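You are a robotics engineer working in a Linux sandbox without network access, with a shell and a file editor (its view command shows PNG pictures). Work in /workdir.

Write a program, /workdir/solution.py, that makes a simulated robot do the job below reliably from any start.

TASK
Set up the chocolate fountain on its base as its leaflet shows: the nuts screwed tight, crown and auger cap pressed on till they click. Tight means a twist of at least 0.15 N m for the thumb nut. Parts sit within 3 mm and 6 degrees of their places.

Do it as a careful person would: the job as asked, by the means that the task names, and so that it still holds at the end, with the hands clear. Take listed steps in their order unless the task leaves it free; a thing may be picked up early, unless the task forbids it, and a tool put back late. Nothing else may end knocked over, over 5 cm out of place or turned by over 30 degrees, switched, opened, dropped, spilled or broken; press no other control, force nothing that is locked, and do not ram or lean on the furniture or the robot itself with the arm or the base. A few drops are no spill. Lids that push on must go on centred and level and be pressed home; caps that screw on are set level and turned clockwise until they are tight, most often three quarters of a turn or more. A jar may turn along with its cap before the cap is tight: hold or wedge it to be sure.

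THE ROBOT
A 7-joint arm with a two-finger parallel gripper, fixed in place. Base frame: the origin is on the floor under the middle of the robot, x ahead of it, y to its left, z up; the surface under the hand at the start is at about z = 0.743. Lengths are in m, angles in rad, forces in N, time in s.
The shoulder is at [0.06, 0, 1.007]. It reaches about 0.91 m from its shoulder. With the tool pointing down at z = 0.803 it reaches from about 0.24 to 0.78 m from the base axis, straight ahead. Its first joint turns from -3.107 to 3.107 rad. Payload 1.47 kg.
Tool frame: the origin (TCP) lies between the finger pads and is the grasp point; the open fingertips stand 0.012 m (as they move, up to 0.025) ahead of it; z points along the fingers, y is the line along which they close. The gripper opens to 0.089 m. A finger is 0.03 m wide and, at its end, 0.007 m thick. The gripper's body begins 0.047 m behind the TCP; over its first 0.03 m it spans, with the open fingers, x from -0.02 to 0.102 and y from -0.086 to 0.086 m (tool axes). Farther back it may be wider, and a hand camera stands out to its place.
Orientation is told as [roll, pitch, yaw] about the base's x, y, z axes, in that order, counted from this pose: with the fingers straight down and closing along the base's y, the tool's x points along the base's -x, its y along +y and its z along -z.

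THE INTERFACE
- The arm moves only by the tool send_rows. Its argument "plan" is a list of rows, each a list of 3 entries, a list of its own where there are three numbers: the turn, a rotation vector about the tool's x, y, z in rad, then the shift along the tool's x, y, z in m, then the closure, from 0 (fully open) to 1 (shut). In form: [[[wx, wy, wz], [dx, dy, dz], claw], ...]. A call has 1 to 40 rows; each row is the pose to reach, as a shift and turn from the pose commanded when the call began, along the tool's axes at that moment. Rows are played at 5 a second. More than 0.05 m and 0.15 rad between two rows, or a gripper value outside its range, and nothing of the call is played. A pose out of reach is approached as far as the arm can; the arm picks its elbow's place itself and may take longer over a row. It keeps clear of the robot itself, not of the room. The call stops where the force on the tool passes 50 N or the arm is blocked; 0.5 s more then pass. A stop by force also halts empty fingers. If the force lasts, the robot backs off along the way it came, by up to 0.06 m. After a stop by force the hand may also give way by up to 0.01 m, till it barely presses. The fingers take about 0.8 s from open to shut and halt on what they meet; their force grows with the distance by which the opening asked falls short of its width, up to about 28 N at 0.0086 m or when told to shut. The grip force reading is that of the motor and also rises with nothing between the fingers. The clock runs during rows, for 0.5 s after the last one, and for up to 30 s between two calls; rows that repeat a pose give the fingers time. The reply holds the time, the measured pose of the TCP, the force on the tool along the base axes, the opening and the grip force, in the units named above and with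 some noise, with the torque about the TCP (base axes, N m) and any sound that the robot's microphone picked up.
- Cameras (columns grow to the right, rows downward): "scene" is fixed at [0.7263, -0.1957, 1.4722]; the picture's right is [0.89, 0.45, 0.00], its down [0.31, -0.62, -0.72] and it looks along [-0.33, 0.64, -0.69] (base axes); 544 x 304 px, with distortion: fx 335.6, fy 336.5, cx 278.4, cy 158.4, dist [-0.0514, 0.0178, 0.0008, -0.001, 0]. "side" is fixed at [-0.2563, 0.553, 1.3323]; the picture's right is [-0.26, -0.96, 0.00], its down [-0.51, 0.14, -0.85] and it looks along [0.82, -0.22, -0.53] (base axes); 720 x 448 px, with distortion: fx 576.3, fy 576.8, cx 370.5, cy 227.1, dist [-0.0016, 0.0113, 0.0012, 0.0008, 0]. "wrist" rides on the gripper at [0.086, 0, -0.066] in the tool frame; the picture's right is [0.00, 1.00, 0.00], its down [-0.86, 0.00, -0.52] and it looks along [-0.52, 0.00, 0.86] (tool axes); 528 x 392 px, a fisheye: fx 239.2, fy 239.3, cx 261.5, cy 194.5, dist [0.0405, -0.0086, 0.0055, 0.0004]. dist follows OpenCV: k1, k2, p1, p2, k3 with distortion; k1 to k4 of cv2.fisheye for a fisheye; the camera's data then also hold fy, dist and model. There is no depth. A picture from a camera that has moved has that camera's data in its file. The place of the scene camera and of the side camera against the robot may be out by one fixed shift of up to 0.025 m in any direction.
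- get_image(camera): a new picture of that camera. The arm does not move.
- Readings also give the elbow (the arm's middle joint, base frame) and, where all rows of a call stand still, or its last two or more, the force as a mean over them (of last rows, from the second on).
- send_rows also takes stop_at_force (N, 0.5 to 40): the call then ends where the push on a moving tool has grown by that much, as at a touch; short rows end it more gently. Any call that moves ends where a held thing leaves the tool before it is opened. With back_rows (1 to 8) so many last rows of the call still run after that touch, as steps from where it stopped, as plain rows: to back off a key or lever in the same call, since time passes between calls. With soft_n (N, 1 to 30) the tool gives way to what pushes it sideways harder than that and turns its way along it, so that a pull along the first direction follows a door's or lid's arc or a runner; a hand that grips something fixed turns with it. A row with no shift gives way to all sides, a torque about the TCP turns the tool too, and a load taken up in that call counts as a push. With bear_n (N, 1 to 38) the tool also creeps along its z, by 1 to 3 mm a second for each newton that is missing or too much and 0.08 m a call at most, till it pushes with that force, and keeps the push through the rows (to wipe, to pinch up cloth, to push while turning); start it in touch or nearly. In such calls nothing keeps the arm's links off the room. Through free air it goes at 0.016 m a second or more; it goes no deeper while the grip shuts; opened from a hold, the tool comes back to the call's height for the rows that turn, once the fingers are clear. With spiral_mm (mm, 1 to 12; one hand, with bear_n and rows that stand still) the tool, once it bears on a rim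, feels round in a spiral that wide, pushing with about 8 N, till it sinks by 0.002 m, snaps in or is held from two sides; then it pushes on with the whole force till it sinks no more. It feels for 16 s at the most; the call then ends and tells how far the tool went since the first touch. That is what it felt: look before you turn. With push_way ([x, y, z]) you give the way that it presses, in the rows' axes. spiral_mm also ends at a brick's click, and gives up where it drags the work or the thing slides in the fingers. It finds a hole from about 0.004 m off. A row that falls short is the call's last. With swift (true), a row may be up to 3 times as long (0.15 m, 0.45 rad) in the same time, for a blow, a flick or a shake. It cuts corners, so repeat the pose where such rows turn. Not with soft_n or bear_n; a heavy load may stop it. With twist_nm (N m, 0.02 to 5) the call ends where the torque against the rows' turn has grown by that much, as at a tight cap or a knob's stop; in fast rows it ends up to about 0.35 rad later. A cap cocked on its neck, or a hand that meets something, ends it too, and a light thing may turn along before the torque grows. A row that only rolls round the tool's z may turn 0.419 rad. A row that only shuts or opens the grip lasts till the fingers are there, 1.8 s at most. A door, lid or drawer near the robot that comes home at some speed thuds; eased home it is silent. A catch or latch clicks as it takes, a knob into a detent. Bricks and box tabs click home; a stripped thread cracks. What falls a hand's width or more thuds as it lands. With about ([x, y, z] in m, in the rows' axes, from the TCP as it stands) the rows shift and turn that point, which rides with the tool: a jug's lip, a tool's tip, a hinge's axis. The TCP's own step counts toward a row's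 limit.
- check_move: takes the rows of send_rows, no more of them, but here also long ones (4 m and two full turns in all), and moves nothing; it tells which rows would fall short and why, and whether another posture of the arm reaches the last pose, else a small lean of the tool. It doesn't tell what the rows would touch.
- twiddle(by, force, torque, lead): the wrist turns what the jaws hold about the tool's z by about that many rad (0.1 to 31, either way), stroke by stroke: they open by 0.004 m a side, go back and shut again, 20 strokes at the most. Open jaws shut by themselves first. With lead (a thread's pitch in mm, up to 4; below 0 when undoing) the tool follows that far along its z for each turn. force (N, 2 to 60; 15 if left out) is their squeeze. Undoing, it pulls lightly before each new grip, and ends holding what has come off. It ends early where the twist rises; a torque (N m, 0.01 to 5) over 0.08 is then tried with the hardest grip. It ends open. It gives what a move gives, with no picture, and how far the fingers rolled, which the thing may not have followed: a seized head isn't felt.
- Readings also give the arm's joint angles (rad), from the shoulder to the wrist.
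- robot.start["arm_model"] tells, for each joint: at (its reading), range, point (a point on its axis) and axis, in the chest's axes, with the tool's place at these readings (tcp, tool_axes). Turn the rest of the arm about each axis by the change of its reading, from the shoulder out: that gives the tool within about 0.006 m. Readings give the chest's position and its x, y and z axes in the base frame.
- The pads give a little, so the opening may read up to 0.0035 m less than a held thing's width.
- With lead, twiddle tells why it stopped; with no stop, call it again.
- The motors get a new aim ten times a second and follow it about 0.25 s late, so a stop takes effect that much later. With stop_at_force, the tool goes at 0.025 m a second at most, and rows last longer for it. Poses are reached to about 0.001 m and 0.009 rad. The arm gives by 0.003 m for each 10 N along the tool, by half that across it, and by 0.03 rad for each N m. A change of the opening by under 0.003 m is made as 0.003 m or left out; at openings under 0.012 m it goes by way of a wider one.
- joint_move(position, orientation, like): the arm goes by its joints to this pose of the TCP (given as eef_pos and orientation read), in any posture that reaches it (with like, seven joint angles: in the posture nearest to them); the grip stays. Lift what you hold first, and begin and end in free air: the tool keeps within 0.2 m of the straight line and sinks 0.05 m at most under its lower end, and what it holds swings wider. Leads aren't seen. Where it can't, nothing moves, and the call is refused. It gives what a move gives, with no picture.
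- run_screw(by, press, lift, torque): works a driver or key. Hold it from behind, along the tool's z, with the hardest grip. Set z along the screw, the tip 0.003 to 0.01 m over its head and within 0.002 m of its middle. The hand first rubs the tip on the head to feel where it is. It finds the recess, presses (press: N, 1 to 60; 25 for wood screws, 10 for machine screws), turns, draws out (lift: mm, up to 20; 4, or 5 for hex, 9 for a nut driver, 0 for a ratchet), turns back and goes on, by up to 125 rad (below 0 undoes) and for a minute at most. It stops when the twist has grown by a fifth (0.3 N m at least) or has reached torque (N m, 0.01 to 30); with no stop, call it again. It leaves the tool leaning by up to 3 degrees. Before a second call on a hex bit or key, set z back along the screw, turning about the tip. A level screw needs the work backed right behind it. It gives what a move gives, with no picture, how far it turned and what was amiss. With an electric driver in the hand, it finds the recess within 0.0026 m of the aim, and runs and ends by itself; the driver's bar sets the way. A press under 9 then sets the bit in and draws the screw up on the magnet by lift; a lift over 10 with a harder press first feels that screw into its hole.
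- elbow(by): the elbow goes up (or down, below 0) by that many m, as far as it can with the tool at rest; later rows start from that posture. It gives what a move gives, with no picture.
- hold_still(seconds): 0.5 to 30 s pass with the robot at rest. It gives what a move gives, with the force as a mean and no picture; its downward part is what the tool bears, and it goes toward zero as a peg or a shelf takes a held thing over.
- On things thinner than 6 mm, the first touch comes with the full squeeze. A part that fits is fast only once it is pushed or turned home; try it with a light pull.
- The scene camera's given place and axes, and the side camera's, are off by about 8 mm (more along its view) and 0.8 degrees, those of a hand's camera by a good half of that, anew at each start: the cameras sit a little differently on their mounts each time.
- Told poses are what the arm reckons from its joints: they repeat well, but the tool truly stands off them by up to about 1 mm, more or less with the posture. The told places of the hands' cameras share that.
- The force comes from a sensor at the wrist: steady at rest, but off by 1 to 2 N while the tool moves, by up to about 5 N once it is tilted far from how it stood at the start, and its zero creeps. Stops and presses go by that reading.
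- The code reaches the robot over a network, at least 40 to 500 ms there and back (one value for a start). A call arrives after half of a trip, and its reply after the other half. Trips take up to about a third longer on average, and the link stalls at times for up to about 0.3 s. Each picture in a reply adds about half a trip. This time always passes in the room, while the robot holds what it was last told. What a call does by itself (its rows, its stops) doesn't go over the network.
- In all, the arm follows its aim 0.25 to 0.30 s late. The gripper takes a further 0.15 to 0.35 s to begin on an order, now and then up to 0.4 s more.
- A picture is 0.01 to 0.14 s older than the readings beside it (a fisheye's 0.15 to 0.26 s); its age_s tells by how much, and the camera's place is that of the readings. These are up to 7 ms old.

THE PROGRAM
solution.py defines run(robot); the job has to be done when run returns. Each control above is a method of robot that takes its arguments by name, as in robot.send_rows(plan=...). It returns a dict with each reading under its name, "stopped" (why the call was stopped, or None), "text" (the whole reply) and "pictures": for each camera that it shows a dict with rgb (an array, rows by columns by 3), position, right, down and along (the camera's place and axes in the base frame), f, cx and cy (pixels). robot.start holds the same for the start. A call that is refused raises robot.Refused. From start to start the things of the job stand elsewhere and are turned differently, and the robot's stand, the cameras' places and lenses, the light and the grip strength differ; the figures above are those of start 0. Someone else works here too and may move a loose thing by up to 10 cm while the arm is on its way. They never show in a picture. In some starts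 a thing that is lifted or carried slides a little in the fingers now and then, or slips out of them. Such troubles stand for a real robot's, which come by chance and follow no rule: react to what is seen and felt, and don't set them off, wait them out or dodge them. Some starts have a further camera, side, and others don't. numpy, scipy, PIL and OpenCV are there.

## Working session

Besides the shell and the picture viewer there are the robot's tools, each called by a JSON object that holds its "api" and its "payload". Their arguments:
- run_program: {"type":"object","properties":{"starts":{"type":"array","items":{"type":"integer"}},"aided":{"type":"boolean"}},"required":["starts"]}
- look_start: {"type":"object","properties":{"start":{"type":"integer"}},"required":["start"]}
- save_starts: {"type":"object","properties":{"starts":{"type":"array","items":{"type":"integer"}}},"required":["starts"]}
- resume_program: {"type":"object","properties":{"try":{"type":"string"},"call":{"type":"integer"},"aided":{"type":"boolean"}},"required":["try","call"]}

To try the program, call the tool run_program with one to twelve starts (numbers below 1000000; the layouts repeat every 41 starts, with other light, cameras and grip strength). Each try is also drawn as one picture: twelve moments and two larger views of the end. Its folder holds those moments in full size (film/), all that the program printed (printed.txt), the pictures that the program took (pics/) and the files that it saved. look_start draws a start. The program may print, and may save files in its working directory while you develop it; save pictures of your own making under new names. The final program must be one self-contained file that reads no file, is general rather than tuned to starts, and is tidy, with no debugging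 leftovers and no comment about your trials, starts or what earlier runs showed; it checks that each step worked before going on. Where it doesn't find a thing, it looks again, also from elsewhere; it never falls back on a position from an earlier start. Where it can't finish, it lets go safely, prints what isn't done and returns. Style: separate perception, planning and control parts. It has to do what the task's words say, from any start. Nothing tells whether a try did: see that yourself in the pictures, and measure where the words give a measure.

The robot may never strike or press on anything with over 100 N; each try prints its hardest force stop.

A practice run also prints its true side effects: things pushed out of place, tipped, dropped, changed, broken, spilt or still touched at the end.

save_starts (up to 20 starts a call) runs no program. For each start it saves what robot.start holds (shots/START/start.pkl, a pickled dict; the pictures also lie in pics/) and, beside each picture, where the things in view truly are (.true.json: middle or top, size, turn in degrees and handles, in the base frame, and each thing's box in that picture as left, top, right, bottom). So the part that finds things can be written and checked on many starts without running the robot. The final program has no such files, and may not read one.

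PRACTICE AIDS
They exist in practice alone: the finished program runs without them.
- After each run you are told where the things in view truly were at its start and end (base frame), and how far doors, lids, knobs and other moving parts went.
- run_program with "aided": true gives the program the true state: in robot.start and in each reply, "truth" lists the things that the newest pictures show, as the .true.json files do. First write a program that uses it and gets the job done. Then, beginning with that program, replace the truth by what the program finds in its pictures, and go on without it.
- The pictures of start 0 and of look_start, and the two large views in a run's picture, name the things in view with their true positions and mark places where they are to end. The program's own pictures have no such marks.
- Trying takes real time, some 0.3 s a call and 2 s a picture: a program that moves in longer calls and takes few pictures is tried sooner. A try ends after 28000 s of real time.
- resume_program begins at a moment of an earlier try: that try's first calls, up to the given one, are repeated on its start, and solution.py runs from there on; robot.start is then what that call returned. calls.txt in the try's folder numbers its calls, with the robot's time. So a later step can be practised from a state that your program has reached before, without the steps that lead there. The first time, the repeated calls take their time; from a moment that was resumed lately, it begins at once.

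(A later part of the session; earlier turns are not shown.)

```bash
cd /workdir; cat dev/src/32_search.py dev/src/33_scene.py dev/src/34_tracking.py dev/src/41_kinematics.py
```

```text
def has_colour(colour, relative):
    """Which colours, told as multiples of the mat's, are a part's red, dark or white."""
    red, green, blue = np.moveaxis(relative, -1, 0)
    if colour == "red":
        return (red > 2.3 * green) & (green > 0.15) & (green < 1.2) & (red > 0.9)
    grey = (red > 1.12 * green) & (red < 1.7 * green) & (blue > 0.72 * green)
    return grey & ((green < 0.9) if colour == "dark" else (green > 1.2))


def colour_of_mat(mat, views):
    spots = mat @ np.array([(x, y, 0) for x in np.linspace(-0.25, 0.25, 30) for y in np.linspace(-0.16, 0.16, 20)])
    colours = np.concatenate([sample(view.rgb, view.pixels(spots[view.sees(spots, [])])) for view in views])
    return np.median(colours[is_blue(colours)], 0)


class TopView:
    """Views laid onto level planes. What truly lies in a plane is at one place in all of them."""

    CELL = 1.25 * MM

    def __init__(self, views, frame, size, mat_colour, hiding=()):
        x, y = np.meshgrid(*(np.arange(-length / 2, length / 2, self.CELL) for length in size))
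        self.ground = frame @ np.stack([x, y, 0 * x], -1)
        self.views, self.frame, self.size, self.mat_colour = views, frame, size, mat_colour
        self.hiding, self.layers = hiding, {}

    def _layer(self, height):
        if height not in self.layers:
            plane = self.ground + height * UP
            self.layers[height] = []
            for view in self.views:
                coarse = plane[::6, ::6]
                seen = view.sees(coarse.reshape(-1, 3), self.hiding).reshape(coarse.shape[:2])
                sight = view.camera.p - coarse
                weight = seen * np.clip(sight[..., 2], 0, None) ** 2 / np.maximum(norm(sight), 0.2) ** 4
                weight = cv2.resize(weight.astype(np.float32), plane.shape[1::-1])
                self.layers[height].append((sample(view.rgb, view.pixels(plane)), weight))
        return self.layers[height]

    def _blend(self, height, measure):
        layer = self._layer(height)
        return sum(measure(image) * weight for image, weight in layer) / (sum(weight for _, weight in layer) + 1)

    @staticmethod
    def _edge_ways(image):
        """Edge directions as complex numbers of twice the angle, so that opposite ways agree."""
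        image = image.astype(np.float32)
        gradient = cv2.Sobel(image, -1, 1, 0) + 1j * cv2.Sobel(image, -1, 0, 1)
        doubled = (gradient ** 2).mean(2)
        return doubled / (np.abs(doubled) + 40 ** 2)

    def _ring_score(self, radius, height):
        reach = int(radius / self.CELL) + 4
        offsets = np.arange(-reach, reach + 1) + 1j * np.arange(-reach, reach + 1)[:, None]
        band = np.exp(-(np.abs(offsets) - radius / self.CELL) ** 2)
        kernel = band * np.exp(2j * np.angle(offsets)) / band.sum()
        ways = self._blend(height, self._edge_ways)
        return sum(cv2.filter2D(part(ways).astype(np.float32), -1, part(kernel), borderType=cv2.BORDER_CONSTANT)
                   for part in (np.real, np.imag))

    def _spot_score(self, colour, radius, height):
        def measure(image):
            relative = image / self.mat_colour
            darkness = np.clip(1.5 - 1.3 * relative[..., 1], 0, 1) if colour == "dark" else 1
            return has_colour(colour, relative) * darkness

        share = self._blend(height, measure).astype(np.float32)
        inner, outer = (cv2.GaussianBlur(share, (0, 0), scale * radius / self.CELL) for scale in (0.7, 2.5))
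        return inner - outer

    def candidates(self, shape, taken, count):
        """The likeliest places of a part, away from the things already found."""
        heights = shape.marks[:, 1] - shape.bottom
        score = np.mean([self._spot_score(shape.colour, radius, height) if shape.colour
                         else self._ring_score(radius, height)
                         for radius, height in zip(shape.marks[:, 0], heights)], 0)
        for thing in taken:
            score[norm(level(self.ground - thing.pose.p)) < footprint(thing.shape) + 0.5 * footprint(shape)] = -1
        for _ in range(count):
            place = self.ground.reshape(-1, 3)[score.argmax()]
            if score.max() < 0.08:
                return
            yield place - shape.bottom * UP
            score[norm(self.ground - place) < 12 * MM] = -1

    def margin(self, point):
        """How far a point is inside the outline of the area."""
        return (self.size / 2 - np.abs(self.frame.inverse() @ point)[:2]).min()


def footprint(shape):
    """The radius within which no other part can stand."""
    return {BASE: 0.066, TOWER: 0.026}.get(shape, 0.9 * shape.radius)


def colour_share(thing, views, others, mat_colour):
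    """How much of a part's marked face shows its colour. A dark one must be darker than what is round it."""
    points = thing.pose @ np.concatenate([circle(*mark)[0] for mark in thing.shape.marks])
    hits = [[False]]
    for view in views:
        colours = sample(view.rgb, view.pixels(points[view.sees(points, others)]))
        hits.append(has_colour(thing.shape.colour, colours / mat_colour))
        if thing.shape.colour == "dark":
            halo = sample(view.rgb, view.pixels(Pose(thing.middle, view.camera.R) @ circle(0.02, 0)[0]))
            hits[-1] &= colours[:, 1] < 0.8 * np.percentile(halo[:, 1], 60)
    return np.concatenate(hits).mean()


def fit_among(thing, poses, views, others, spread):
    """Fits a thing from each of several first guesses, and keeps the best."""
    results = []
    for pose in poses:
        thing.pose = pose
        share = fit([thing], views, others, spread, Pose(thing.middle), rounds=1, tries=300) if len(poses) > 1 else 1
        results.append((share, thing.pose))
    thing.pose = max(results, key=lambda result: result[0])[1]
    return fit([thing], views, others, spread, Pose(thing.middle))


def fit_rest(thing, views, others, share, floor):
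    """Tries the other ways in which a small part may lie on a floor of that height.

    A tilted one has to fit clearly better.
    """
    def merit(share, pose):
        return share - 0.07 * min(pose.tilt / (20 * DEG), 1), share, pose

    shape, results = thing.shape, [merit(share, thing.pose)]
    for tilt in shape.rests:
        turns = [rotation(tilt * way) for way in direction(np.arange(0, 360, 30 if 0 < tilt < np.pi else 360) * DEG)]
        other, middle = Thing(shape, thing.pose), level(thing.middle) + (floor + shape.depth(tilt)) * UP
        share = fit_among(other, [Pose(middle - R @ shape.middle, R) for R in turns], views, others,
                          [2 * MM, 2 * MM, 2 * MM, 8 * DEG, 8 * DEG, 8 * DEG])
        results.append(merit(share, other.pose))
    _, share, thing.pose = max(results, key=lambda result: result[0])
    return share


def nearest_views(views, point, others=(), count=4):
    seeing = [view for view in views if view.sees(point[None], others)[0]]
    return sorted(seeing, key=lambda view: norm(view.camera.p - point))[:count]


def fit_turn(things, views, others, reach=np.pi, handicap=0.0):
    """Finds how parts that are not round are turned about the first one's axis.

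    They are looked for within `reach` either way. Any turn away has to beat the handicap.
    """
    start, shape = things[0].pose, things[0].shape
    step = 18 * DEG if shape is AUGER else 5 * DEG
    count = round(min(reach, shape.period / 2) / step)
    results = []
    for k in range(-count, count + 1):
        carry(things, start @ upright([0, 0, 0], k * step))
        share = fit(things, views, others, [0.3 * MM, 0.3 * MM, 0, 0, 0, step / 3], things[0].pose,
                    telling=True, rounds=1, tries=100)
        results.append((share - handicap * bool(k), things[0].pose))
    carry(things, max(results, key=lambda result: result[0])[1])


def settle(thing, views, others):
    """Fits a part that stands on the table, starting from its rough place."""
    shape = thing.shape
    lean = 8 * DEG if shape in (SEAL, NUT) else 3 * DEG if shape is CAP else 0 if shape in (BASE, AUGER) else 1 * DEG
    lift = 0.5 * MM if shape in (BASE, AUGER) else 1.2 * MM
    share = fit_among(thing, [thing.pose], views, others, [2.5 * MM, 2.5 * MM, lift, lean, lean, 0])
    if shape.period and share > 0.2:
        fit_turn([thing], views, others)
        share = fit_among(thing, [thing.pose], views, others, [1 * MM, 1 * MM, lift, lean, lean, 2 * MM / shape.radius])
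    return share


def detect(wanted, views, top_view, known, floor=()):
    """Finds the wanted shapes (a list, with repeats) among the known things. Best fits go first.

    `floor` are further things, on which the parts may stand. Beside the mat a fit has to be better.
    """
    found = []
    for group in ([BASE], [TOWER], [SCREEN], TIERS + [CROWN], [AUGER], SMALL):
        options, others = [], known + found + list(floor)
        for shape in (shape for shape in group if shape in wanted):
            for place in top_view.candidates(shape, known + found, 3 + len(group) // 2 + wanted.count(shape)):
                thing = Thing(shape, Pose(place))
                near = nearest_views(views, place + shape.top * UP, others)
                share = settle(thing, near, others)
                if shape in SMALL and colour_share(thing, near, others, top_view.mat_colour) > 0.3:
                    share = fit_rest(thing, near, others, share, place[2] - 1 * MM)
                if shape.colour:
                    share *= min(1, colour_share(thing, near, others, top_view.mat_colour) / 0.6)
                options.append((share, thing))
        for share, thing in sorted(options, key=lambda option: -option[0]):
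            free = all(norm(level(thing.middle - other.middle)) > 0.8 * (footprint(thing.shape) + footprint(other.shape))
                       for other in found)
            least = 0.45 if top_view.margin(thing.middle) < 0.08 else 0.35 if thing.shape in SMALL else 0.3
            if share > least and free and sum(other.shape is thing.shape for other in found) < wanted.count(thing.shape):
                thing.share = share
                found.append(thing)
    return found


class Scene:
    """What is known of the table: the mat, the loose parts, and the fountain as far as it is built."""

    def __init__(self):
        self.mat = None  # its y axis points away from the robot
        self.mat_colour = None
        self.loose = []
        self.built = []
        self.unknown = 0.0  # how far up to beware of parts that have not been found

    @property
    def things(self):
        return self.built + self.loose

    @property
    def base(self):
        return self.built[0]

    def find(self, shape):
        return [thing for thing in self.loose if thing.shape is shape]

    def missing(self, wanted):
        """Those of the wanted shapes (a list, with repeats) that are not among the loose parts."""
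        return [shape for k, shape in enumerate(wanted) if wanted[:k].count(shape) >= len(self.find(shape))]

    def beware_of(self, shapes):
        self.unknown = max((shape.top + 0.02 for shape in shapes), default=0.0)

    def top_view(self, views):
        return TopView(views, self.mat, MAT_SIZE + 0.24, self.mat_colour)

    def bowl_view(self, views):
        return TopView(views, Pose(self.base.pose.p), np.array([0.15, 0.15]), self.mat_colour, self.built)

    def others(self, *things):
        return [thing for thing in self.things if thing not in things]

    def distance(self, points, ignore=()):
        """How far points are from the table and the parts, up to about 6 cm."""
        local = self.mat.inverse() @ points
        on_mat = (np.abs(local[..., :2]) < MAT_SIZE / 2 - 0.03).all(-1)
        distance = np.minimum(local[..., 2] + np.where(on_mat, 3 * MM, MAT_THICKNESS + 3 * MM), 0.06)
        for thing in self.others(*ignore):
            offsets = points - thing.pose.p
            reach = thing.shape.radius + 0.05 + thing.shape.top * np.sin(thing.pose.tilt)
            near = (np.abs(offsets[..., 0]) < reach) & (np.abs(offsets[..., 1]) < reach)
            distance[near] = np.minimum(distance[near], thing.distance(points[near]))
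        return distance

    def surroundings(self, points):
        """How far points are from where unknown things may stand: on the mat, beside it and behind it."""
        x, y, z = np.moveaxis(self.mat.inverse() @ points, -1, 0)
        beside = np.clip(1.5 * (np.abs(x) - MAT_SIZE[0] / 2 - 0.03), 0, 0.11)
        behind = np.clip(1.8 * (y - MAT_SIZE[1] / 2 - 0.04), 0, 0.28)
        height = np.maximum(np.maximum(beside, behind), self.unknown)
        return np.where(height > 0, 0.55 * (z - height), 0.06)


def refit(thing, views, others, mat_colour):
    """Fits a loose part to close views; tells whether the last of them still shows it there."""
    shape, before = thing.shape, thing.pose
    lean = 4 * DEG if shape in (SEAL, NUT) else 0.3 * DEG if shape is AUGER else 1.5 * DEG
    spread = [1.5 * MM, 1.5 * MM, 0.7 * MM, lean, lean, lean * thing.toppled]
    share = fit_among(thing, [before], views, others, spread)
    if shape in SMALL and (share < max(0.8 * thing.share, 0.6) or thing.pose.tilt > 8 * DEG):
        fit_rest(thing, views, others, share, (before @ shape.middle)[2] - shape.depth(before.tilt))
    if shape.period:
        fit_turn([thing], views, others, handicap=0.02)
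        fit_among(thing, [thing.pose], views, others, spread[:5] + [1 * MM / shape.radius])
    share = fit([Thing(shape, thing.pose)], views[-1:], others, [0.3 * MM] * 3 + [0] * 3, rounds=1, tries=30)
    if shape in SMALL:
        share *= min(1, 0.6 + colour_share(thing, views[-1:], others, mat_colour))
    there = share >= max(0.3 if shape in SMALL else 0.22, 0.5 * thing.share)
    thing.pose, thing.share = (thing.pose, share) if there else (before, 0.0)
    return there


def fit_held(thing, view):
    """Fits a part between the pads, where it may have slid, swung or spun; gives the share that fits."""
    closing, pinch = view.tool.R[:, 1], view.tool @ [0, 0, tip_reach(view.width) - 6 * MM]

    def fit_from(pose, slide, swing, spin=0.0):
        thing.pose = pose
        sideways = unit(np.cross(closing, pose.axis))
        frame = Pose(pinch, np.c_[sideways, np.cross(pose.axis, sideways), pose.axis])
        return fit([thing], [view], [], [slide, 0.2 * MM, slide, 0.3 * DEG, swing, spin], frame), thing.pose

    start = thing.pose
    results = [(0.0, fit_from(start, 0.5 * MM, 0.8 * DEG)), (0.06, fit_from(start, 4 * MM, 7 * DEG))]
    if max(share for _, (share, _) in results) < 0.85 * thing.share:
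        results += [(0.12, fit_from(start.turned(swing * DEG * closing, pinch), 4 * MM, 5 * DEG))
                    for swing in (-36, -24, -12, 12, 24, 36)]
    thing.share, thing.pose = max(results, key=lambda result: result[1][0] - result[0])[1]
    if thing.shape is TOWER:
        fit_turn([thing], [view], [], 40 * DEG, handicap=0.05)
        thing.share = fit_from(thing.pose, 0.5 * MM, 0.5 * DEG, 1 * DEG)[0]
    return thing.share


def fit_fountain(built, views, others, shift=1 * MM, turn=0.0):
    """Fits the base with all that is on it; with `turn`, it is looked for that far either way.

    Once the studs are covered, its turn neither shows nor matters.
    """
    studs_show = all(thing.shape is not SCREEN for thing in built)
    if shift > 1 * MM:
        base = Thing(BASE, built[0].pose)
        fit([base], views, others + built[1:], [shift, shift, 0.3 * MM, 0, 0, 0])
        carry(built, base.pose)
    if turn and studs_show:
        fit_turn(built, views, others, turn)
    return fit(built, views, others, [1 * MM, 1 * MM, 0.3 * MM, 0, 0, (2.5 if turn else 1.5) * DEG * studs_show])


def fit_seated(thing, seat, views, others):
    """Fits a part that was put on its seat, or that has clearly stayed too high over it."""
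    lean = min(2 * DEG, 1.5 * MM / thing.shape.radius, 3 * MM / thing.shape.top)
    results = []
    for rise in np.arange(0, 13, 3) * MM:
        share = fit_among(thing, [seat.shifted(rise * UP)], views, others, [0.5 * MM, 0.5 * MM, 1 * MM, lean, lean, 0])
        results.append((share - 0.04 * bool(rise), share, thing.pose))
    _, thing.share, thing.pose = max(results, key=lambda result: result[0])
    return thing.share


# ======================================================================================
# Planning
# ======================================================================================


class Kinematics:
    """The arm's joints, for many poses at once."""

    FREE = [0, 1, 3, 4, 5, 6]  # the third joint stays at zero, which keeps the elbow up

    def __init__(self, start):
        model = start["arm_model"]
        chest = Pose(start["chest position"], np.transpose(start["chest axes"]))
        self.at = np.array(model["at"])
        self.limits = np.array(model["range"])
        self.points = chest @ model["point"]
        self.axes = unit(np.array(model["axis"]) @ chest.R.T)
        self.tool = chest @ Pose(model["tcp"], np.transpose(model["tool_axes"]))
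        self.shoulder = self.points[0]

    def outward(self, point):
        """The heading from the shoulder to a point."""
        return heading_of(point - self.shoulder)

    def forward(self, joints):
        """Tool places, tool axes, joint axes and joint points for rows of joint angles."""
        R = np.tile(np.eye(3), (len(joints), 1, 1))
        shift = np.zeros((len(joints), 3))
        axes, points = [], []
        for i in range(7):
            axes.append(R @ self.axes[i])
            points.append(R @ self.points[i] + shift)
            turn = rotation(axes[i] * (joints[:, i:i + 1] - self.at[i]))
            R = turn @ R
            shift = np.einsum("nij,nj->ni", turn, shift - points[i]) + points[i]
        return R @ self.tool.p + shift, R @ self.tool.R, np.stack(axes, 1), np.stack(points, 1)

    def inverse(self, poses, near=None):
        """Joint angles for each pose, and how awkward they are (infinite if out of reach)."""
        places = np.array([pose.p for pose in poses])
        axes = np.array([pose.R for pose in poses])
        joints = self._seed(places, axes) if near is None else np.array(near, float)
        joints = np.broadcast_to(joints, (len(poses), 7)).copy()
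        for _ in range(30):
            p, R, joint_axes, joint_points = self.forward(joints)
            error = np.c_[places - p, 0.3 * rotation_vector(axes @ R.transpose(0, 2, 1))]
            if norm(error).max() < 1e-4:
                break
            jacobian = np.concatenate(
                [np.cross(joint_axes, p[:, None] - joint_points), 0.3 * joint_axes], 2)[:, self.FREE]
            step = np.linalg.solve(jacobian @ jacobian.transpose(0, 2, 1) + 1e-4 * np.eye(6),
                                   jacobian @ error[..., None])[..., 0]
            joints[:, self.FREE] += step / np.maximum(norm(step) / 0.5, 1)[:, None]
        if near is None:
            joints = wrap(joints)
        return joints, np.where(norm(error) < 5e-4, self._awkwardness(joints), np.inf)

    def plain(self, pose, joints):
        """The posture with the elbow up that stands in for the arm's true one at a pose."""
        seed = self._seed(pose.p[None], pose.R[None])
        seed[:, 3:] = joints[3:]
        near, cost = self.inverse([pose], seed)
        return (near if np.isfinite(cost[0]) else self.inverse([pose])[0])[0]

    def _seed(self, places, axes):
        joints = np.tile([0.0, 0.1, 0.0, 1.5, 0.0, 1.2, 0.0], (len(places), 1))
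        joints[:, 0] = self.outward(places - 0.2 * axes[:, :, 2])
        heading = heading_of(axes[:, :, 1]) + np.pi / 2
        joints[:, 6] = wrap(joints[:, 0] - heading)
        return joints

    def _awkwardness(self, joints):
        """Grows near a straight elbow, a straight wrist and the ends of the joints' ranges."""
        room = np.minimum(joints - self.limits[:, 0], self.limits[:, 1] - joints).min(1)
        elbow, wrist = joints[:, 3], joints[:, 5]
        cost = (np.clip((1.0 - elbow) / 0.3, 0, None) ** 2 + np.clip((0.6 - wrist) / 0.3, 0, None) ** 2
                + np.clip((0.4 - room) / 0.3, 0, None) ** 2 + 0.1 * joints[:, 4] ** 2)
        return np.where((room > 0.06) & (elbow > 0.68) & (wrist > 0.25), cost, np.inf)
```

```bash
cd /workdir; cat dev/src/42_planner.py
```

```text
def hand_points(width, spacing):
    """Points on the edges of the hand's boxes and on their forward faces."""
    points = []
    for low, high in hand_boxes(width):
        gap = spacing if high[2] > -0.05 else 1.6 * spacing
        ticks = [np.linspace(a, b, int((b - a) / gap) + 2) for a, b in zip(low, high)]
        grid = np.stack(np.meshgrid(*ticks), -1).reshape(-1, 3)
        points.append(grid[(np.isclose(grid, low) | np.isclose(grid, high)).any(1)])
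    return np.concatenate(points)


def part_points(shape):
    """Points round a part's outline and on its underside."""
    heights = np.linspace(shape.bottom, shape.top, int((shape.top - shape.bottom) / 0.02) + 2)
    radii = np.arange(0, shape.radius + MM, MM)
    points = [circle(radius, shape.bottom)[0][::4] for radius in np.arange(4 * MM, shape.radius - 5 * MM, 12 * MM)]
    for height in heights:
        inside = radii[shape.distance(np.outer(radii, [1, 0, 0]) + height * UP) <= 1.5 * MM]
        points.append(circle(inside.max(initial=0), height)[0][::4])
    return np.concatenate(points)


def righting_lean(axis):
    """The tool's lean at which a direction in the tool frame points up."""
    return np.arctan2(axis[0], -axis[2])


class Grip:
    """How a part is held between the pads, which lie along its axis. Lengths are in mm.

    `foot` is the height on the part at which the fingertips end, `wall` the radius of a wall
    that is pinched instead of the whole part, and `leans` the tool's angles to the part's axis.
    """

    def __init__(self, width, foot, leans, squeeze=0.0, wall=0.0, across=None, lift=40, release=9):
        self.width, self.foot, self.squeeze, self.wall, self.lift = MM * np.array([width, foot, squeeze, wall, lift])
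        self.leans, self.across = DEG * np.array(leans), across
        self.opening, self.release = self.width + 13 * MM, self.width + release * MM

    def variants(self):
        """Tool poses in the part's frame, the preferred first."""
        for lean in self.leans:
            across = MM * (self.across or -13 * np.clip(lean / (40 * DEG), -1, 1))
            dip = (16 * MM + across * np.sign(lean)) * np.sin(abs(lean))
            axes = attitude(0, lean)
            for side in sorted({-self.wall, self.wall}):
                yield Pose([0, side, self.foot + dip] - axes @ [across, 0, tip_reach(self.width)], axes)

    def holds(self, width):
        return max(self.width - 5 * MM, EMPTY) < width < self.width + 2.5 * MM

    def centred(self, in_hand):
        """A part's pose in the tool frame, after the pads have squared and centred it."""
        axis = in_hand.axis
        squared = in_hand.turned(np.cross(axis, unit(axis * [1, 0, 1])), in_hand @ (self.foot * UP))
        return squared.shifted([0, self.wall * np.sign(squared.p[1]) - squared.p[1], 0])


GRIPS = {
    SEAL: Grip(22, 1.8, [0, 12, -12, -24, 24], squeeze=18.5),
    AUGER: Grip(26, 104, [15, 31, 0, 45, -15], lift=60),
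    TOWER: Grip(34, 137, [31, 15, 45, 0, 55]),
    NUT: Grip(21.5, 2.2, [-20], across=-5, release=6.5),
    SCREEN: Grip(3, 13.5, [45, 53], wall=68, release=7),
    TIERS[0]: Grip(55.5, 18.5, [55, 62]),
    TIERS[1]: Grip(51, 18.5, [55, 45, 62]),
    TIERS[2]: Grip(46.5, 18.5, [45, 55, 35]),
    TIERS[3]: Grip(42, 18.5, [35, 45, 25, 55]),
    CROWN: Grip(56, 8, [25, 10, 40, 0, -15]),
    CAP: Grip(25.5, 15.5, [25, 10, 40, 0, -15]),
}
HEADINGS = np.arange(0, 360, 10) * DEG
LEANS = (-30 * DEG, 65 * DEG)  # between these the hand clears the table
RIM_OPENING = 19 * MM
PIN_TOP = 172  # mm over the bowl's floor: the top of the seated auger


class Seat:
    """Where a part belongs on the base. Lengths are in mm over the bowl's floor.

    `stops` are the heights at which the part halts on its way down, to be aimed, and `slack`
    is how much too high it may be let go. It fits again after a turn by `period`, and the arm
    needs `leeway` to turn it either way.
    """

    def __init__(self, base, shape, height, stops, slack=2, stud=None, period=0.0, leeway=0.0):
        self.base, self.shape, self.stud, self.period, self.leeway = base, shape, stud, period, leeway
        self.slack = slack * MM
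        self.heights = MM * (np.array(stops) - height)
        self.place = Pose(height * MM * UP)
        if stud is not None:
            self.place = upright([0, 0, 0], stud) @ self.place.shifted([STUD_CIRCLE * MM, 0, 0])

    @property
    def pose(self):
        return self.base.pose @ self.place

    def turn(self, angle):
        self.place = self.place @ upright([0, 0, 0], angle)

    def holds(self, thing):
        offset, tolerance = thing.pose.p - self.pose.p, {AUGER: 4, NUT: 3}.get(self.shape, 2.3) * MM
        return norm(level(offset)) < 2.5 * MM and abs(offset[2]) < tolerance and thing.pose.tilt < 5 * DEG

    def is_under(self, thing):
        """Whether a part has been seen on this seat, if not right down on it."""
        return thing.share > 0.3 and norm(level(thing.pose.p - self.pose.p)) < 4 * MM


class Planner:
    """Chooses poses and ways that the arm can take and that touch nothing."""

    def __init__(self, kinematics, scene):
        self.kinematics, self.scene = kinematics, scene

    def room(self, joints, points, ignore=()):
        """For each posture: the room that points on the tool, and the arm's links, have to the
        parts and the table, and to the surroundings."""
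        p, R, axes, hinges = self.kinematics.forward(joints)
        links = np.stack([p - back * R[:, :, 2] for back in (0.2, 0.25)]
                         + [hinges[:, 4] - back * axes[:, 4] for back in (0, 0.07, 0.14, 0.21)]
                         + [hinges[:, 5] + side * axes[:, 5] for side in (-0.03, 0.03)], 1)
        cloud = np.concatenate([p[:, None] + points @ R.transpose(0, 2, 1), links], 1)
        radii = np.r_[np.zeros(len(points)), np.full(links.shape[1], 0.045)]
        to_parts = self.scene.distance(cloud, ignore)
        to_parts[:, len(points):] += np.where(to_parts[:, len(points):] > 0.055, 1, 0)
        return (to_parts - radii).min(1), (self.scene.surroundings(cloud) - radii + (radii > 0) * 0.02).min(1)

    def costs(self, tools, width, rises=(), ignore=(), margin=1.5 * MM):
        """How bad each tool pose is, with the poses straight above it; and its joint angles."""
        joints, cost = self.kinematics.inverse(tools)
        above = joints
        for rise in rises:
            below = above
            above, more = self.kinematics.inverse([tool.shifted(rise * UP) for tool in tools], below)
            cost += np.where(np.abs(above - below).max(1) < 1.0, more / len(rises), np.inf)
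        able = np.flatnonzero(np.isfinite(cost))
        if len(able):
            to_parts, to_surroundings = self.room(joints[able], hand_points(width, 7 * MM), ignore)
            cost[able] += np.where(to_parts > margin, np.clip(1 - (to_parts - margin) / 0.012, 0, None) ** 2 * 2, np.inf)
            cost[able] += np.clip(1 - to_surroundings / 0.015, 0, None) ** 2
        return cost, joints

    def best(self, tools, width, rises=(), ignore=(), extra=0.0, margin=1.5 * MM):
        """The index of the best tool pose."""
        cost = self.costs(tools, width, rises, ignore, margin)[0] + extra
        if not np.isfinite(cost.min()):
            raise Trouble("the hand cannot get there")
        return cost.argmin()

    def viewpoint(self, target, distance, slant, heading=None, ignore=()):
        """A tool pose from which the camera sees a point, looking `slant` off the vertical."""
        outward = self.kinematics.outward(target)
        tools, extra = [], []
        for turn, change, back in itertools.product(np.arange(-165, 180, 15) * DEG, np.arange(-2, 3) * 9 * DEG, (1, 1.3)):
            sight = np.sin(slant + change) * direction(outward + turn) - np.cos(slant + change) * UP
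            eye = target - back * distance * sight
            if any(other.hides(eye, target[None])[0] for other in self.scene.others(*ignore)
                   if norm(np.cross(sight, other.pose.p - eye)) < 0.2):
                continue
            axes = attitude(outward + turn, slant + change + CAMERA_PITCH - 12 * DEG)
            tools.append(Pose(eye - axes @ CAMERA_MOUNT.p, axes))
            wanted = 0.3 * turn ** 2 if heading is None else 2 * wrap(outward + turn - heading) ** 2
            extra.append(wanted + (change / (15 * DEG)) ** 2 + 5 * (back - 1))
        if not tools:
            raise Trouble("the place is hidden")
        return tools[self.best(tools, FULL_OPENING, extra=np.array(extra), margin=15 * MM)]

    def _placing_costs(self, seat, tool_on_part, turns, thing, margin):
        """How bad it is to put a part down turned by each angle."""
        if seat is None:
            return np.zeros(len(turns))
        width = GRIPS[seat.shape].release
        rises = np.linspace(0, seat.heights[0], 3)[1:]
        return np.mean([self.costs([pose @ tool_on_part for pose in spun(seat.pose, turns + leeway)],
                                   width, rises, [thing], margin)[0]
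                        for leeway in sorted({-seat.leeway, 0.0, seat.leeway})], 0)

    def grasp(self, thing, seat, near=None):
        """The tool's pose on a loose part; if possible one in which it can also be put on its seat.

        A grasp that is like the pose `near` is preferred.
        """
        if thing.toppled:
            return self._grasp_toppled(thing, near)
        grip = GRIPS[thing.shape]
        period = seat.period if seat and seat.period else HEADINGS[1]
        matching = np.where(np.abs(wrap(HEADINGS[:, None] - HEADINGS, period)) < DEG, 0, np.inf)
        options = []
        for rank, variant in enumerate(grip.variants()):
            picks = [pose @ variant for pose in spun(thing.pose, HEADINGS)]
            cost = self.costs(picks, grip.opening, [grip.lift, grip.lift + 0.03], [thing])[0] + 0.15 * rank
            if near:
                cost += [3 * near.gap(pick)[1] + 20 * near.gap(pick)[0] for pick in picks]
            if cost.min() < min((option[0] for option in options), default=np.inf):
                cost += np.minimum((matching + self._placing_costs(seat, variant, HEADINGS, thing, -0.5 * MM)).min(1), 50)
                options.append((cost.min(), picks[cost.argmin()]))
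        cost, tool = min(options, key=lambda option: option[0], default=(np.inf, None))
        if not np.isfinite(cost):
            raise Trouble(f"the hand cannot get at the {thing.shape.name}")
        return tool

    def _grasp_toppled(self, thing, near):
        """The tool's pose across a toppled part, such that leaning the hand stands it up best."""
        grip, pose = GRIPS[thing.shape], thing.pose
        waist = pose @ ((11 * MM if thing.shape is NUT else thing.shape.middle[2]) * UP)
        height = waist[2] - thing.middle[2] + thing.shape.depth(pose.tilt) - 1.5 * MM
        headings = heading_of(pose.axis) + (HEADINGS if pose.tilt > 165 * DEG else DEG * np.array([0, 15, 165, 180, 195, 345]))
        tools, extra = [], []
        for heading, lean, across in itertools.product(headings, DEG * np.array([-20, -10, 0, 15, 30]), MM * np.array([-8, 0, 7])):
            def corner_dip(lean):
                return 16 * MM * abs(np.sin(lean)) + across * np.sin(lean)

            axes, deep = attitude(heading, lean), min((height - corner_dip(lean)) / np.cos(lean), 9 * MM)
            if deep > 1 * MM:
                axis = pose.axis @ axes
                end = np.clip(righting_lean(axis), *LEANS)
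                tools.append(Pose(waist - axes @ [across, 0, tip_reach(grip.width) - deep], axes))
                extra.append(abs(righting_lean(axis) - end) / (10 * DEG) + (corner_dip(end) - deep) / (6 * MM)
                             + 8 * abs(axis[1]) + (2 * near.gap(tools[-1])[1] if near else 0))
        if not tools:
            raise Trouble(f"the {thing.shape.name} lies too flat to be taken")
        return tools[self.best(tools, grip.opening, [grip.lift, grip.lift + 0.03], [thing], np.array(extra))]

    def turn_for(self, seat, in_hand, thing):
        """By how much to turn a seat, so that the arm can put the held part on it."""
        turns = np.arange(0, 2 * np.pi - DEG, seat.period or HEADINGS[1])
        cost = self._placing_costs(seat, in_hand.inverse(), turns, thing, -3.5 * MM)
        if not np.isfinite(cost.min()):
            raise Trouble(f"the {seat.shape.name} is held so that it cannot be put on")
        return turns[cost.argmin()]

    def parking(self, thing, in_hand):
        """A tool pose that stands the held part on a roomy spot of the mat, as upright as may be."""
        x, y = np.meshgrid(np.arange(-0.24, 0.25, 0.015), np.arange(-0.14, 0.15, 0.015))
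        spots = self.scene.mat @ np.c_[x.ravel(), y.ravel(), 0 * x.ravel()]
        room = np.min([norm(level(spots - other.middle)) - other.shape.radius for other in self.scene.things], 0)
        room = np.minimum(room - thing.shape.radius, 0.05) - 0.03 * np.abs(norm(level(spots - self.kinematics.shoulder)) - 0.48)
        order = [k for k in np.argsort(-room)[:20] if room[k] > 0]
        if not order:
            raise Trouble(f"there is no room for the {thing.shape.name}")
        width, axes = GRIPS[thing.shape].release, attitude(0, np.clip(righting_lean(in_hand.axis), *LEANS))
        lowest = (np.r_[hand_points(width, 14 * MM), in_hand @ part_points(thing.shape)] @ axes[2]).min()
        tool = Pose(-level(axes @ (in_hand @ thing.shape.middle)) - lowest * UP, axes)
        tools = [upright(spots[k], heading) @ tool for k in order for heading in HEADINGS[::2]]
        return tools[self.best(tools, width, [0.04], extra=np.repeat(-100 * room[order], len(HEADINGS[::2])))]

    def fingertips_over(self, point, width):
        """A tool pose, as upright as may be, with the fingertips a little over a point."""
        leans, headings = np.meshgrid(DEG * np.array([0, 5, 10, 15]), HEADINGS)
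        axes = [attitude(heading, lean) for heading, lean in zip(headings.flat, leans.flat)]
        tools = [Pose(point + 0.01 * UP - R @ [0, 0, tip_reach(width)], R) for R in axes]
        return tools[self.best(tools, width, [0.015], extra=leans.ravel() / (5 * DEG), margin=-5 * MM)]

    def stroke(self, stud):
        """The first and last heading between which the hand can turn a nut on a stud."""
        grip, headings = GRIPS[NUT], np.arange(52, -53, -4) * DEG
        tools = [pose @ next(grip.variants()) for pose in spun(stud, headings)]
        cost, joints = self.costs(tools, grip.release, [0.025], self.scene.things)
        first, best = 0, (0.0, 0.0)
        for last in range(len(headings)):
            if not np.isfinite(cost[last]):
                first = last + 1
            elif np.abs(joints[last] - joints[max(last - 1, first)]).max() > 0.4:
                first = last
            elif headings[first] - headings[last] > best[0] - best[1]:
                best = (headings[first], headings[last])
        return best

    def rim_path(self, angle, place):
        """Tool poses that pinch the bowl's rim and draw the base round and to a place.

        The turn is cut short if need be. Also gives the pose in which the base will end.
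        """
        slope, options = 47.5 * DEG, []
        for heading, side in itertools.product(HEADINGS, (-1, 1)):
            out = direction(heading)
            along, across = -np.cos(slope) * out - np.sin(slope) * UP, side * np.cross(UP, out)
            pinch = Pose(92 * MM * out + 20.5 * MM * UP - 5 * MM * along, np.c_[across, np.cross(along, across), along])
            stations = self._base_stations(out, angle, place)
            clear = pinch.shifted(-0.04 * along)
            tools = [stations[0] @ clear] + [station @ pinch for station in stations] + [stations[-1] @ clear]
            crowded = any(norm(level(thing.pose.p - station.p)) < 0.07 + thing.shape.radius
                          for thing in self.scene.loose for station in stations)
            options.append((tools, stations[-1], (norm(level(stations[-1].p - place)) / 0.02) ** 2 + 20 * crowded))
        cost, joints = self.costs([tool for option in options for tool in option[0]], RIM_OPENING, [0.03], self.scene.built)
        smooth = np.abs(np.diff(joints.reshape(len(options), -1, 7), axis=1)).max((1, 2)) < 0.8
        cost = np.where(smooth, cost.reshape(len(options), -1).mean(1), np.inf) + [option[2] for option in options]
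        if cost.min() > 8 and abs(angle) > 25 * DEG:
            return self.rim_path(0.75 * angle, place)
        if not np.isfinite(cost.min()):
            raise Trouble("the base cannot be turned")
        return options[cost.argmin()][:2]

    def _base_stations(self, out, angle, place):
        """Poses of the base as it is drawn by the rim at `out`: it slides, turns, and slides again.

        Drawn sideways, it turns about a point on its other side; drawn in or out, it only slides.
        """
        base, pivot = self.scene.base.pose, -35 * MM * out
        turned = base.turned(angle * UP, base @ pivot)
        ways = np.array([base.R @ out, turned.R @ out])
        slides = np.clip(np.linalg.solve(ways @ ways.T + 0.15 * np.eye(2), ways @ (place - turned.p)), -0.03, 0.03)
        slid = base.shifted(slides[0] * ways[0])
        stations = [base] + [slid.turned(part * UP, slid @ pivot) for part in np.linspace(0, angle, 6)]
        return stations + [stations[-1].shifted(slides[1] * ways[1])]

    def resting_pose(self, tool, turn):
        """A high pose near the robot, that far round it from the tool."""
        joints = np.array([[self.kinematics.outward(tool.p) + turn, -0.2, 0, 1.6, 0, 1.35, 0]])
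        p, R = self.kinematics.forward(joints)[:2]
        return Pose(p[0], R[0]), joints[0]

    def route(self, start, start_joints, goal, width, held=None):
        """Poses from start to goal: straight up, over by the joints, and straight down."""
        points = hand_points(width, 14 * MM)
        if held:
            points = np.r_[points, start.inverse() @ (held.pose @ part_points(held.shape))]
        goal_joints, cost = self.kinematics.inverse([goal])
        if not np.isfinite(cost[0]):
            raise Trouble("the hand cannot get there")
        rises = [0, 0.02, 0.05, 0.09, 0.14, 0.19, 0.24, 0.30, 0.36]
        ups = self._column(start, self.kinematics.plain(start, start_joints), rises)
        downs = self._column(goal, goal_joints[0], rises)
        ends = np.minimum(*self.room(np.array([ups[0], downs[0]]), points))
        best = (-np.inf, None)
        pairs = sorted(itertools.product(range(len(ups)), range(len(downs))), key=sum)
        for detour, (a, b) in itertools.product((None, self._arch, self._retreat), pairs):
            path = self._between([ups[a]] + ([detour(ups[a], downs[b])] if detour else []) + [downs[b]])
            path, tilt = self._kept_upright(path, held.pose.axis @ start.R) if held else (path, 0.0)
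            places = self.kinematics.forward(path)[0]
            needed = np.minimum(0.022, np.minimum(
                ends[0] - 2 * MM + 0.5 * norm(places - start.p), ends[1] - 2 * MM + 0.5 * norm(places - goal.p)))
            spare = min((np.minimum(*self.room(path, points)) - needed).min(), 0.0)
            if spare > -0.012 and spare - 0.02 * tilt > best[0]:
                best = (spare - 0.02 * tilt, (a, b, path))
            if best[0] == 0:
                break
        if best[1] is None:
            raise Trouble("there is no free way")
        a, b, path = best[1]
        over = [Pose(p, R) for p, R in zip(*self.kinematics.forward(path)[:2])]
        corners = [start, start.shifted(rises[a] * UP)] + over[1:-1] + [goal.shifted(rises[b] * UP), goal]
        return [pose for here, there in itertools.pairwise(corners) for pose in line(here, there, 0.045, 0.14)]

    def _column(self, tool, joints, rises):
        """Postures for a pose and those above it, as far up as the arm reaches."""
        column = [joints]
        for rise in rises[1:]:
            joints, cost = self.kinematics.inverse([tool.shifted(rise * UP)], column[-1])
            if not np.isfinite(cost[0]):
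                break
            column.append(joints[0])
        return column

    def _kept_upright(self, path, axis):
        """Bends a path, so that a held part tilts little more on the way than at the ends.

        Where the arm cannot do that, the path stays. Also gives the tilt that is then too much.
        """
        p, R = self.kinematics.forward(path)[:2]
        tilts = np.arccos(np.clip((R @ axis)[:, 2], -1, 1))
        excess = np.clip(tilts - max(tilts[0], tilts[-1]) - 8 * DEG, 0, None)
        if not excess.any():
            return path, 0.0
        righted = rotation(excess[:, None] * unit(np.cross(R @ axis, UP))) @ R
        joints, cost = self.kinematics.inverse([Pose(*pose) for pose in zip(p, righted)], path)
        if np.isfinite(cost[excess > 0]).all() and np.abs(np.diff(joints, axis=0)).max() < 0.5:
            return joints, 0.0
        return path, excess.max()

    def _arch(self, a, b):
        """A posture half way between two others, a little higher than both and nearer to the robot."""
        middle = (a + b) / 2
        p, R = self.kinematics.forward(np.array([middle, a, b]))[:2]
        top = p[0] + (p[1:, 2].max() + 0.02 - p[0, 2]) * UP - 0.05 * direction(self.kinematics.outward(p[0]))
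        joints, cost = self.kinematics.inverse([Pose(top, R[0])], middle)
        return joints[0] if np.isfinite(cost[0]) else middle

    @staticmethod
    def _retreat(a, b):
        """A high posture near the robot, half way between two others."""
        middle = (a + b) / 2
        return np.array([middle[0], -0.3, 0, 1.65, 0, 1.3, middle[6]])

    def _between(self, stations):
        path = [stations[0]]
        for a, b in itertools.pairwise(stations):
            p, R = self.kinematics.forward(np.linspace(a, b, 9))[:2]
            gaps = np.array([Pose(p[k], R[k]).gap(Pose(p[k + 1], R[k + 1])) for k in range(8)])
            path += list(np.linspace(a, b, int(8 * (gaps / [0.04, 0.125]).max()) + 2)[1:])
```

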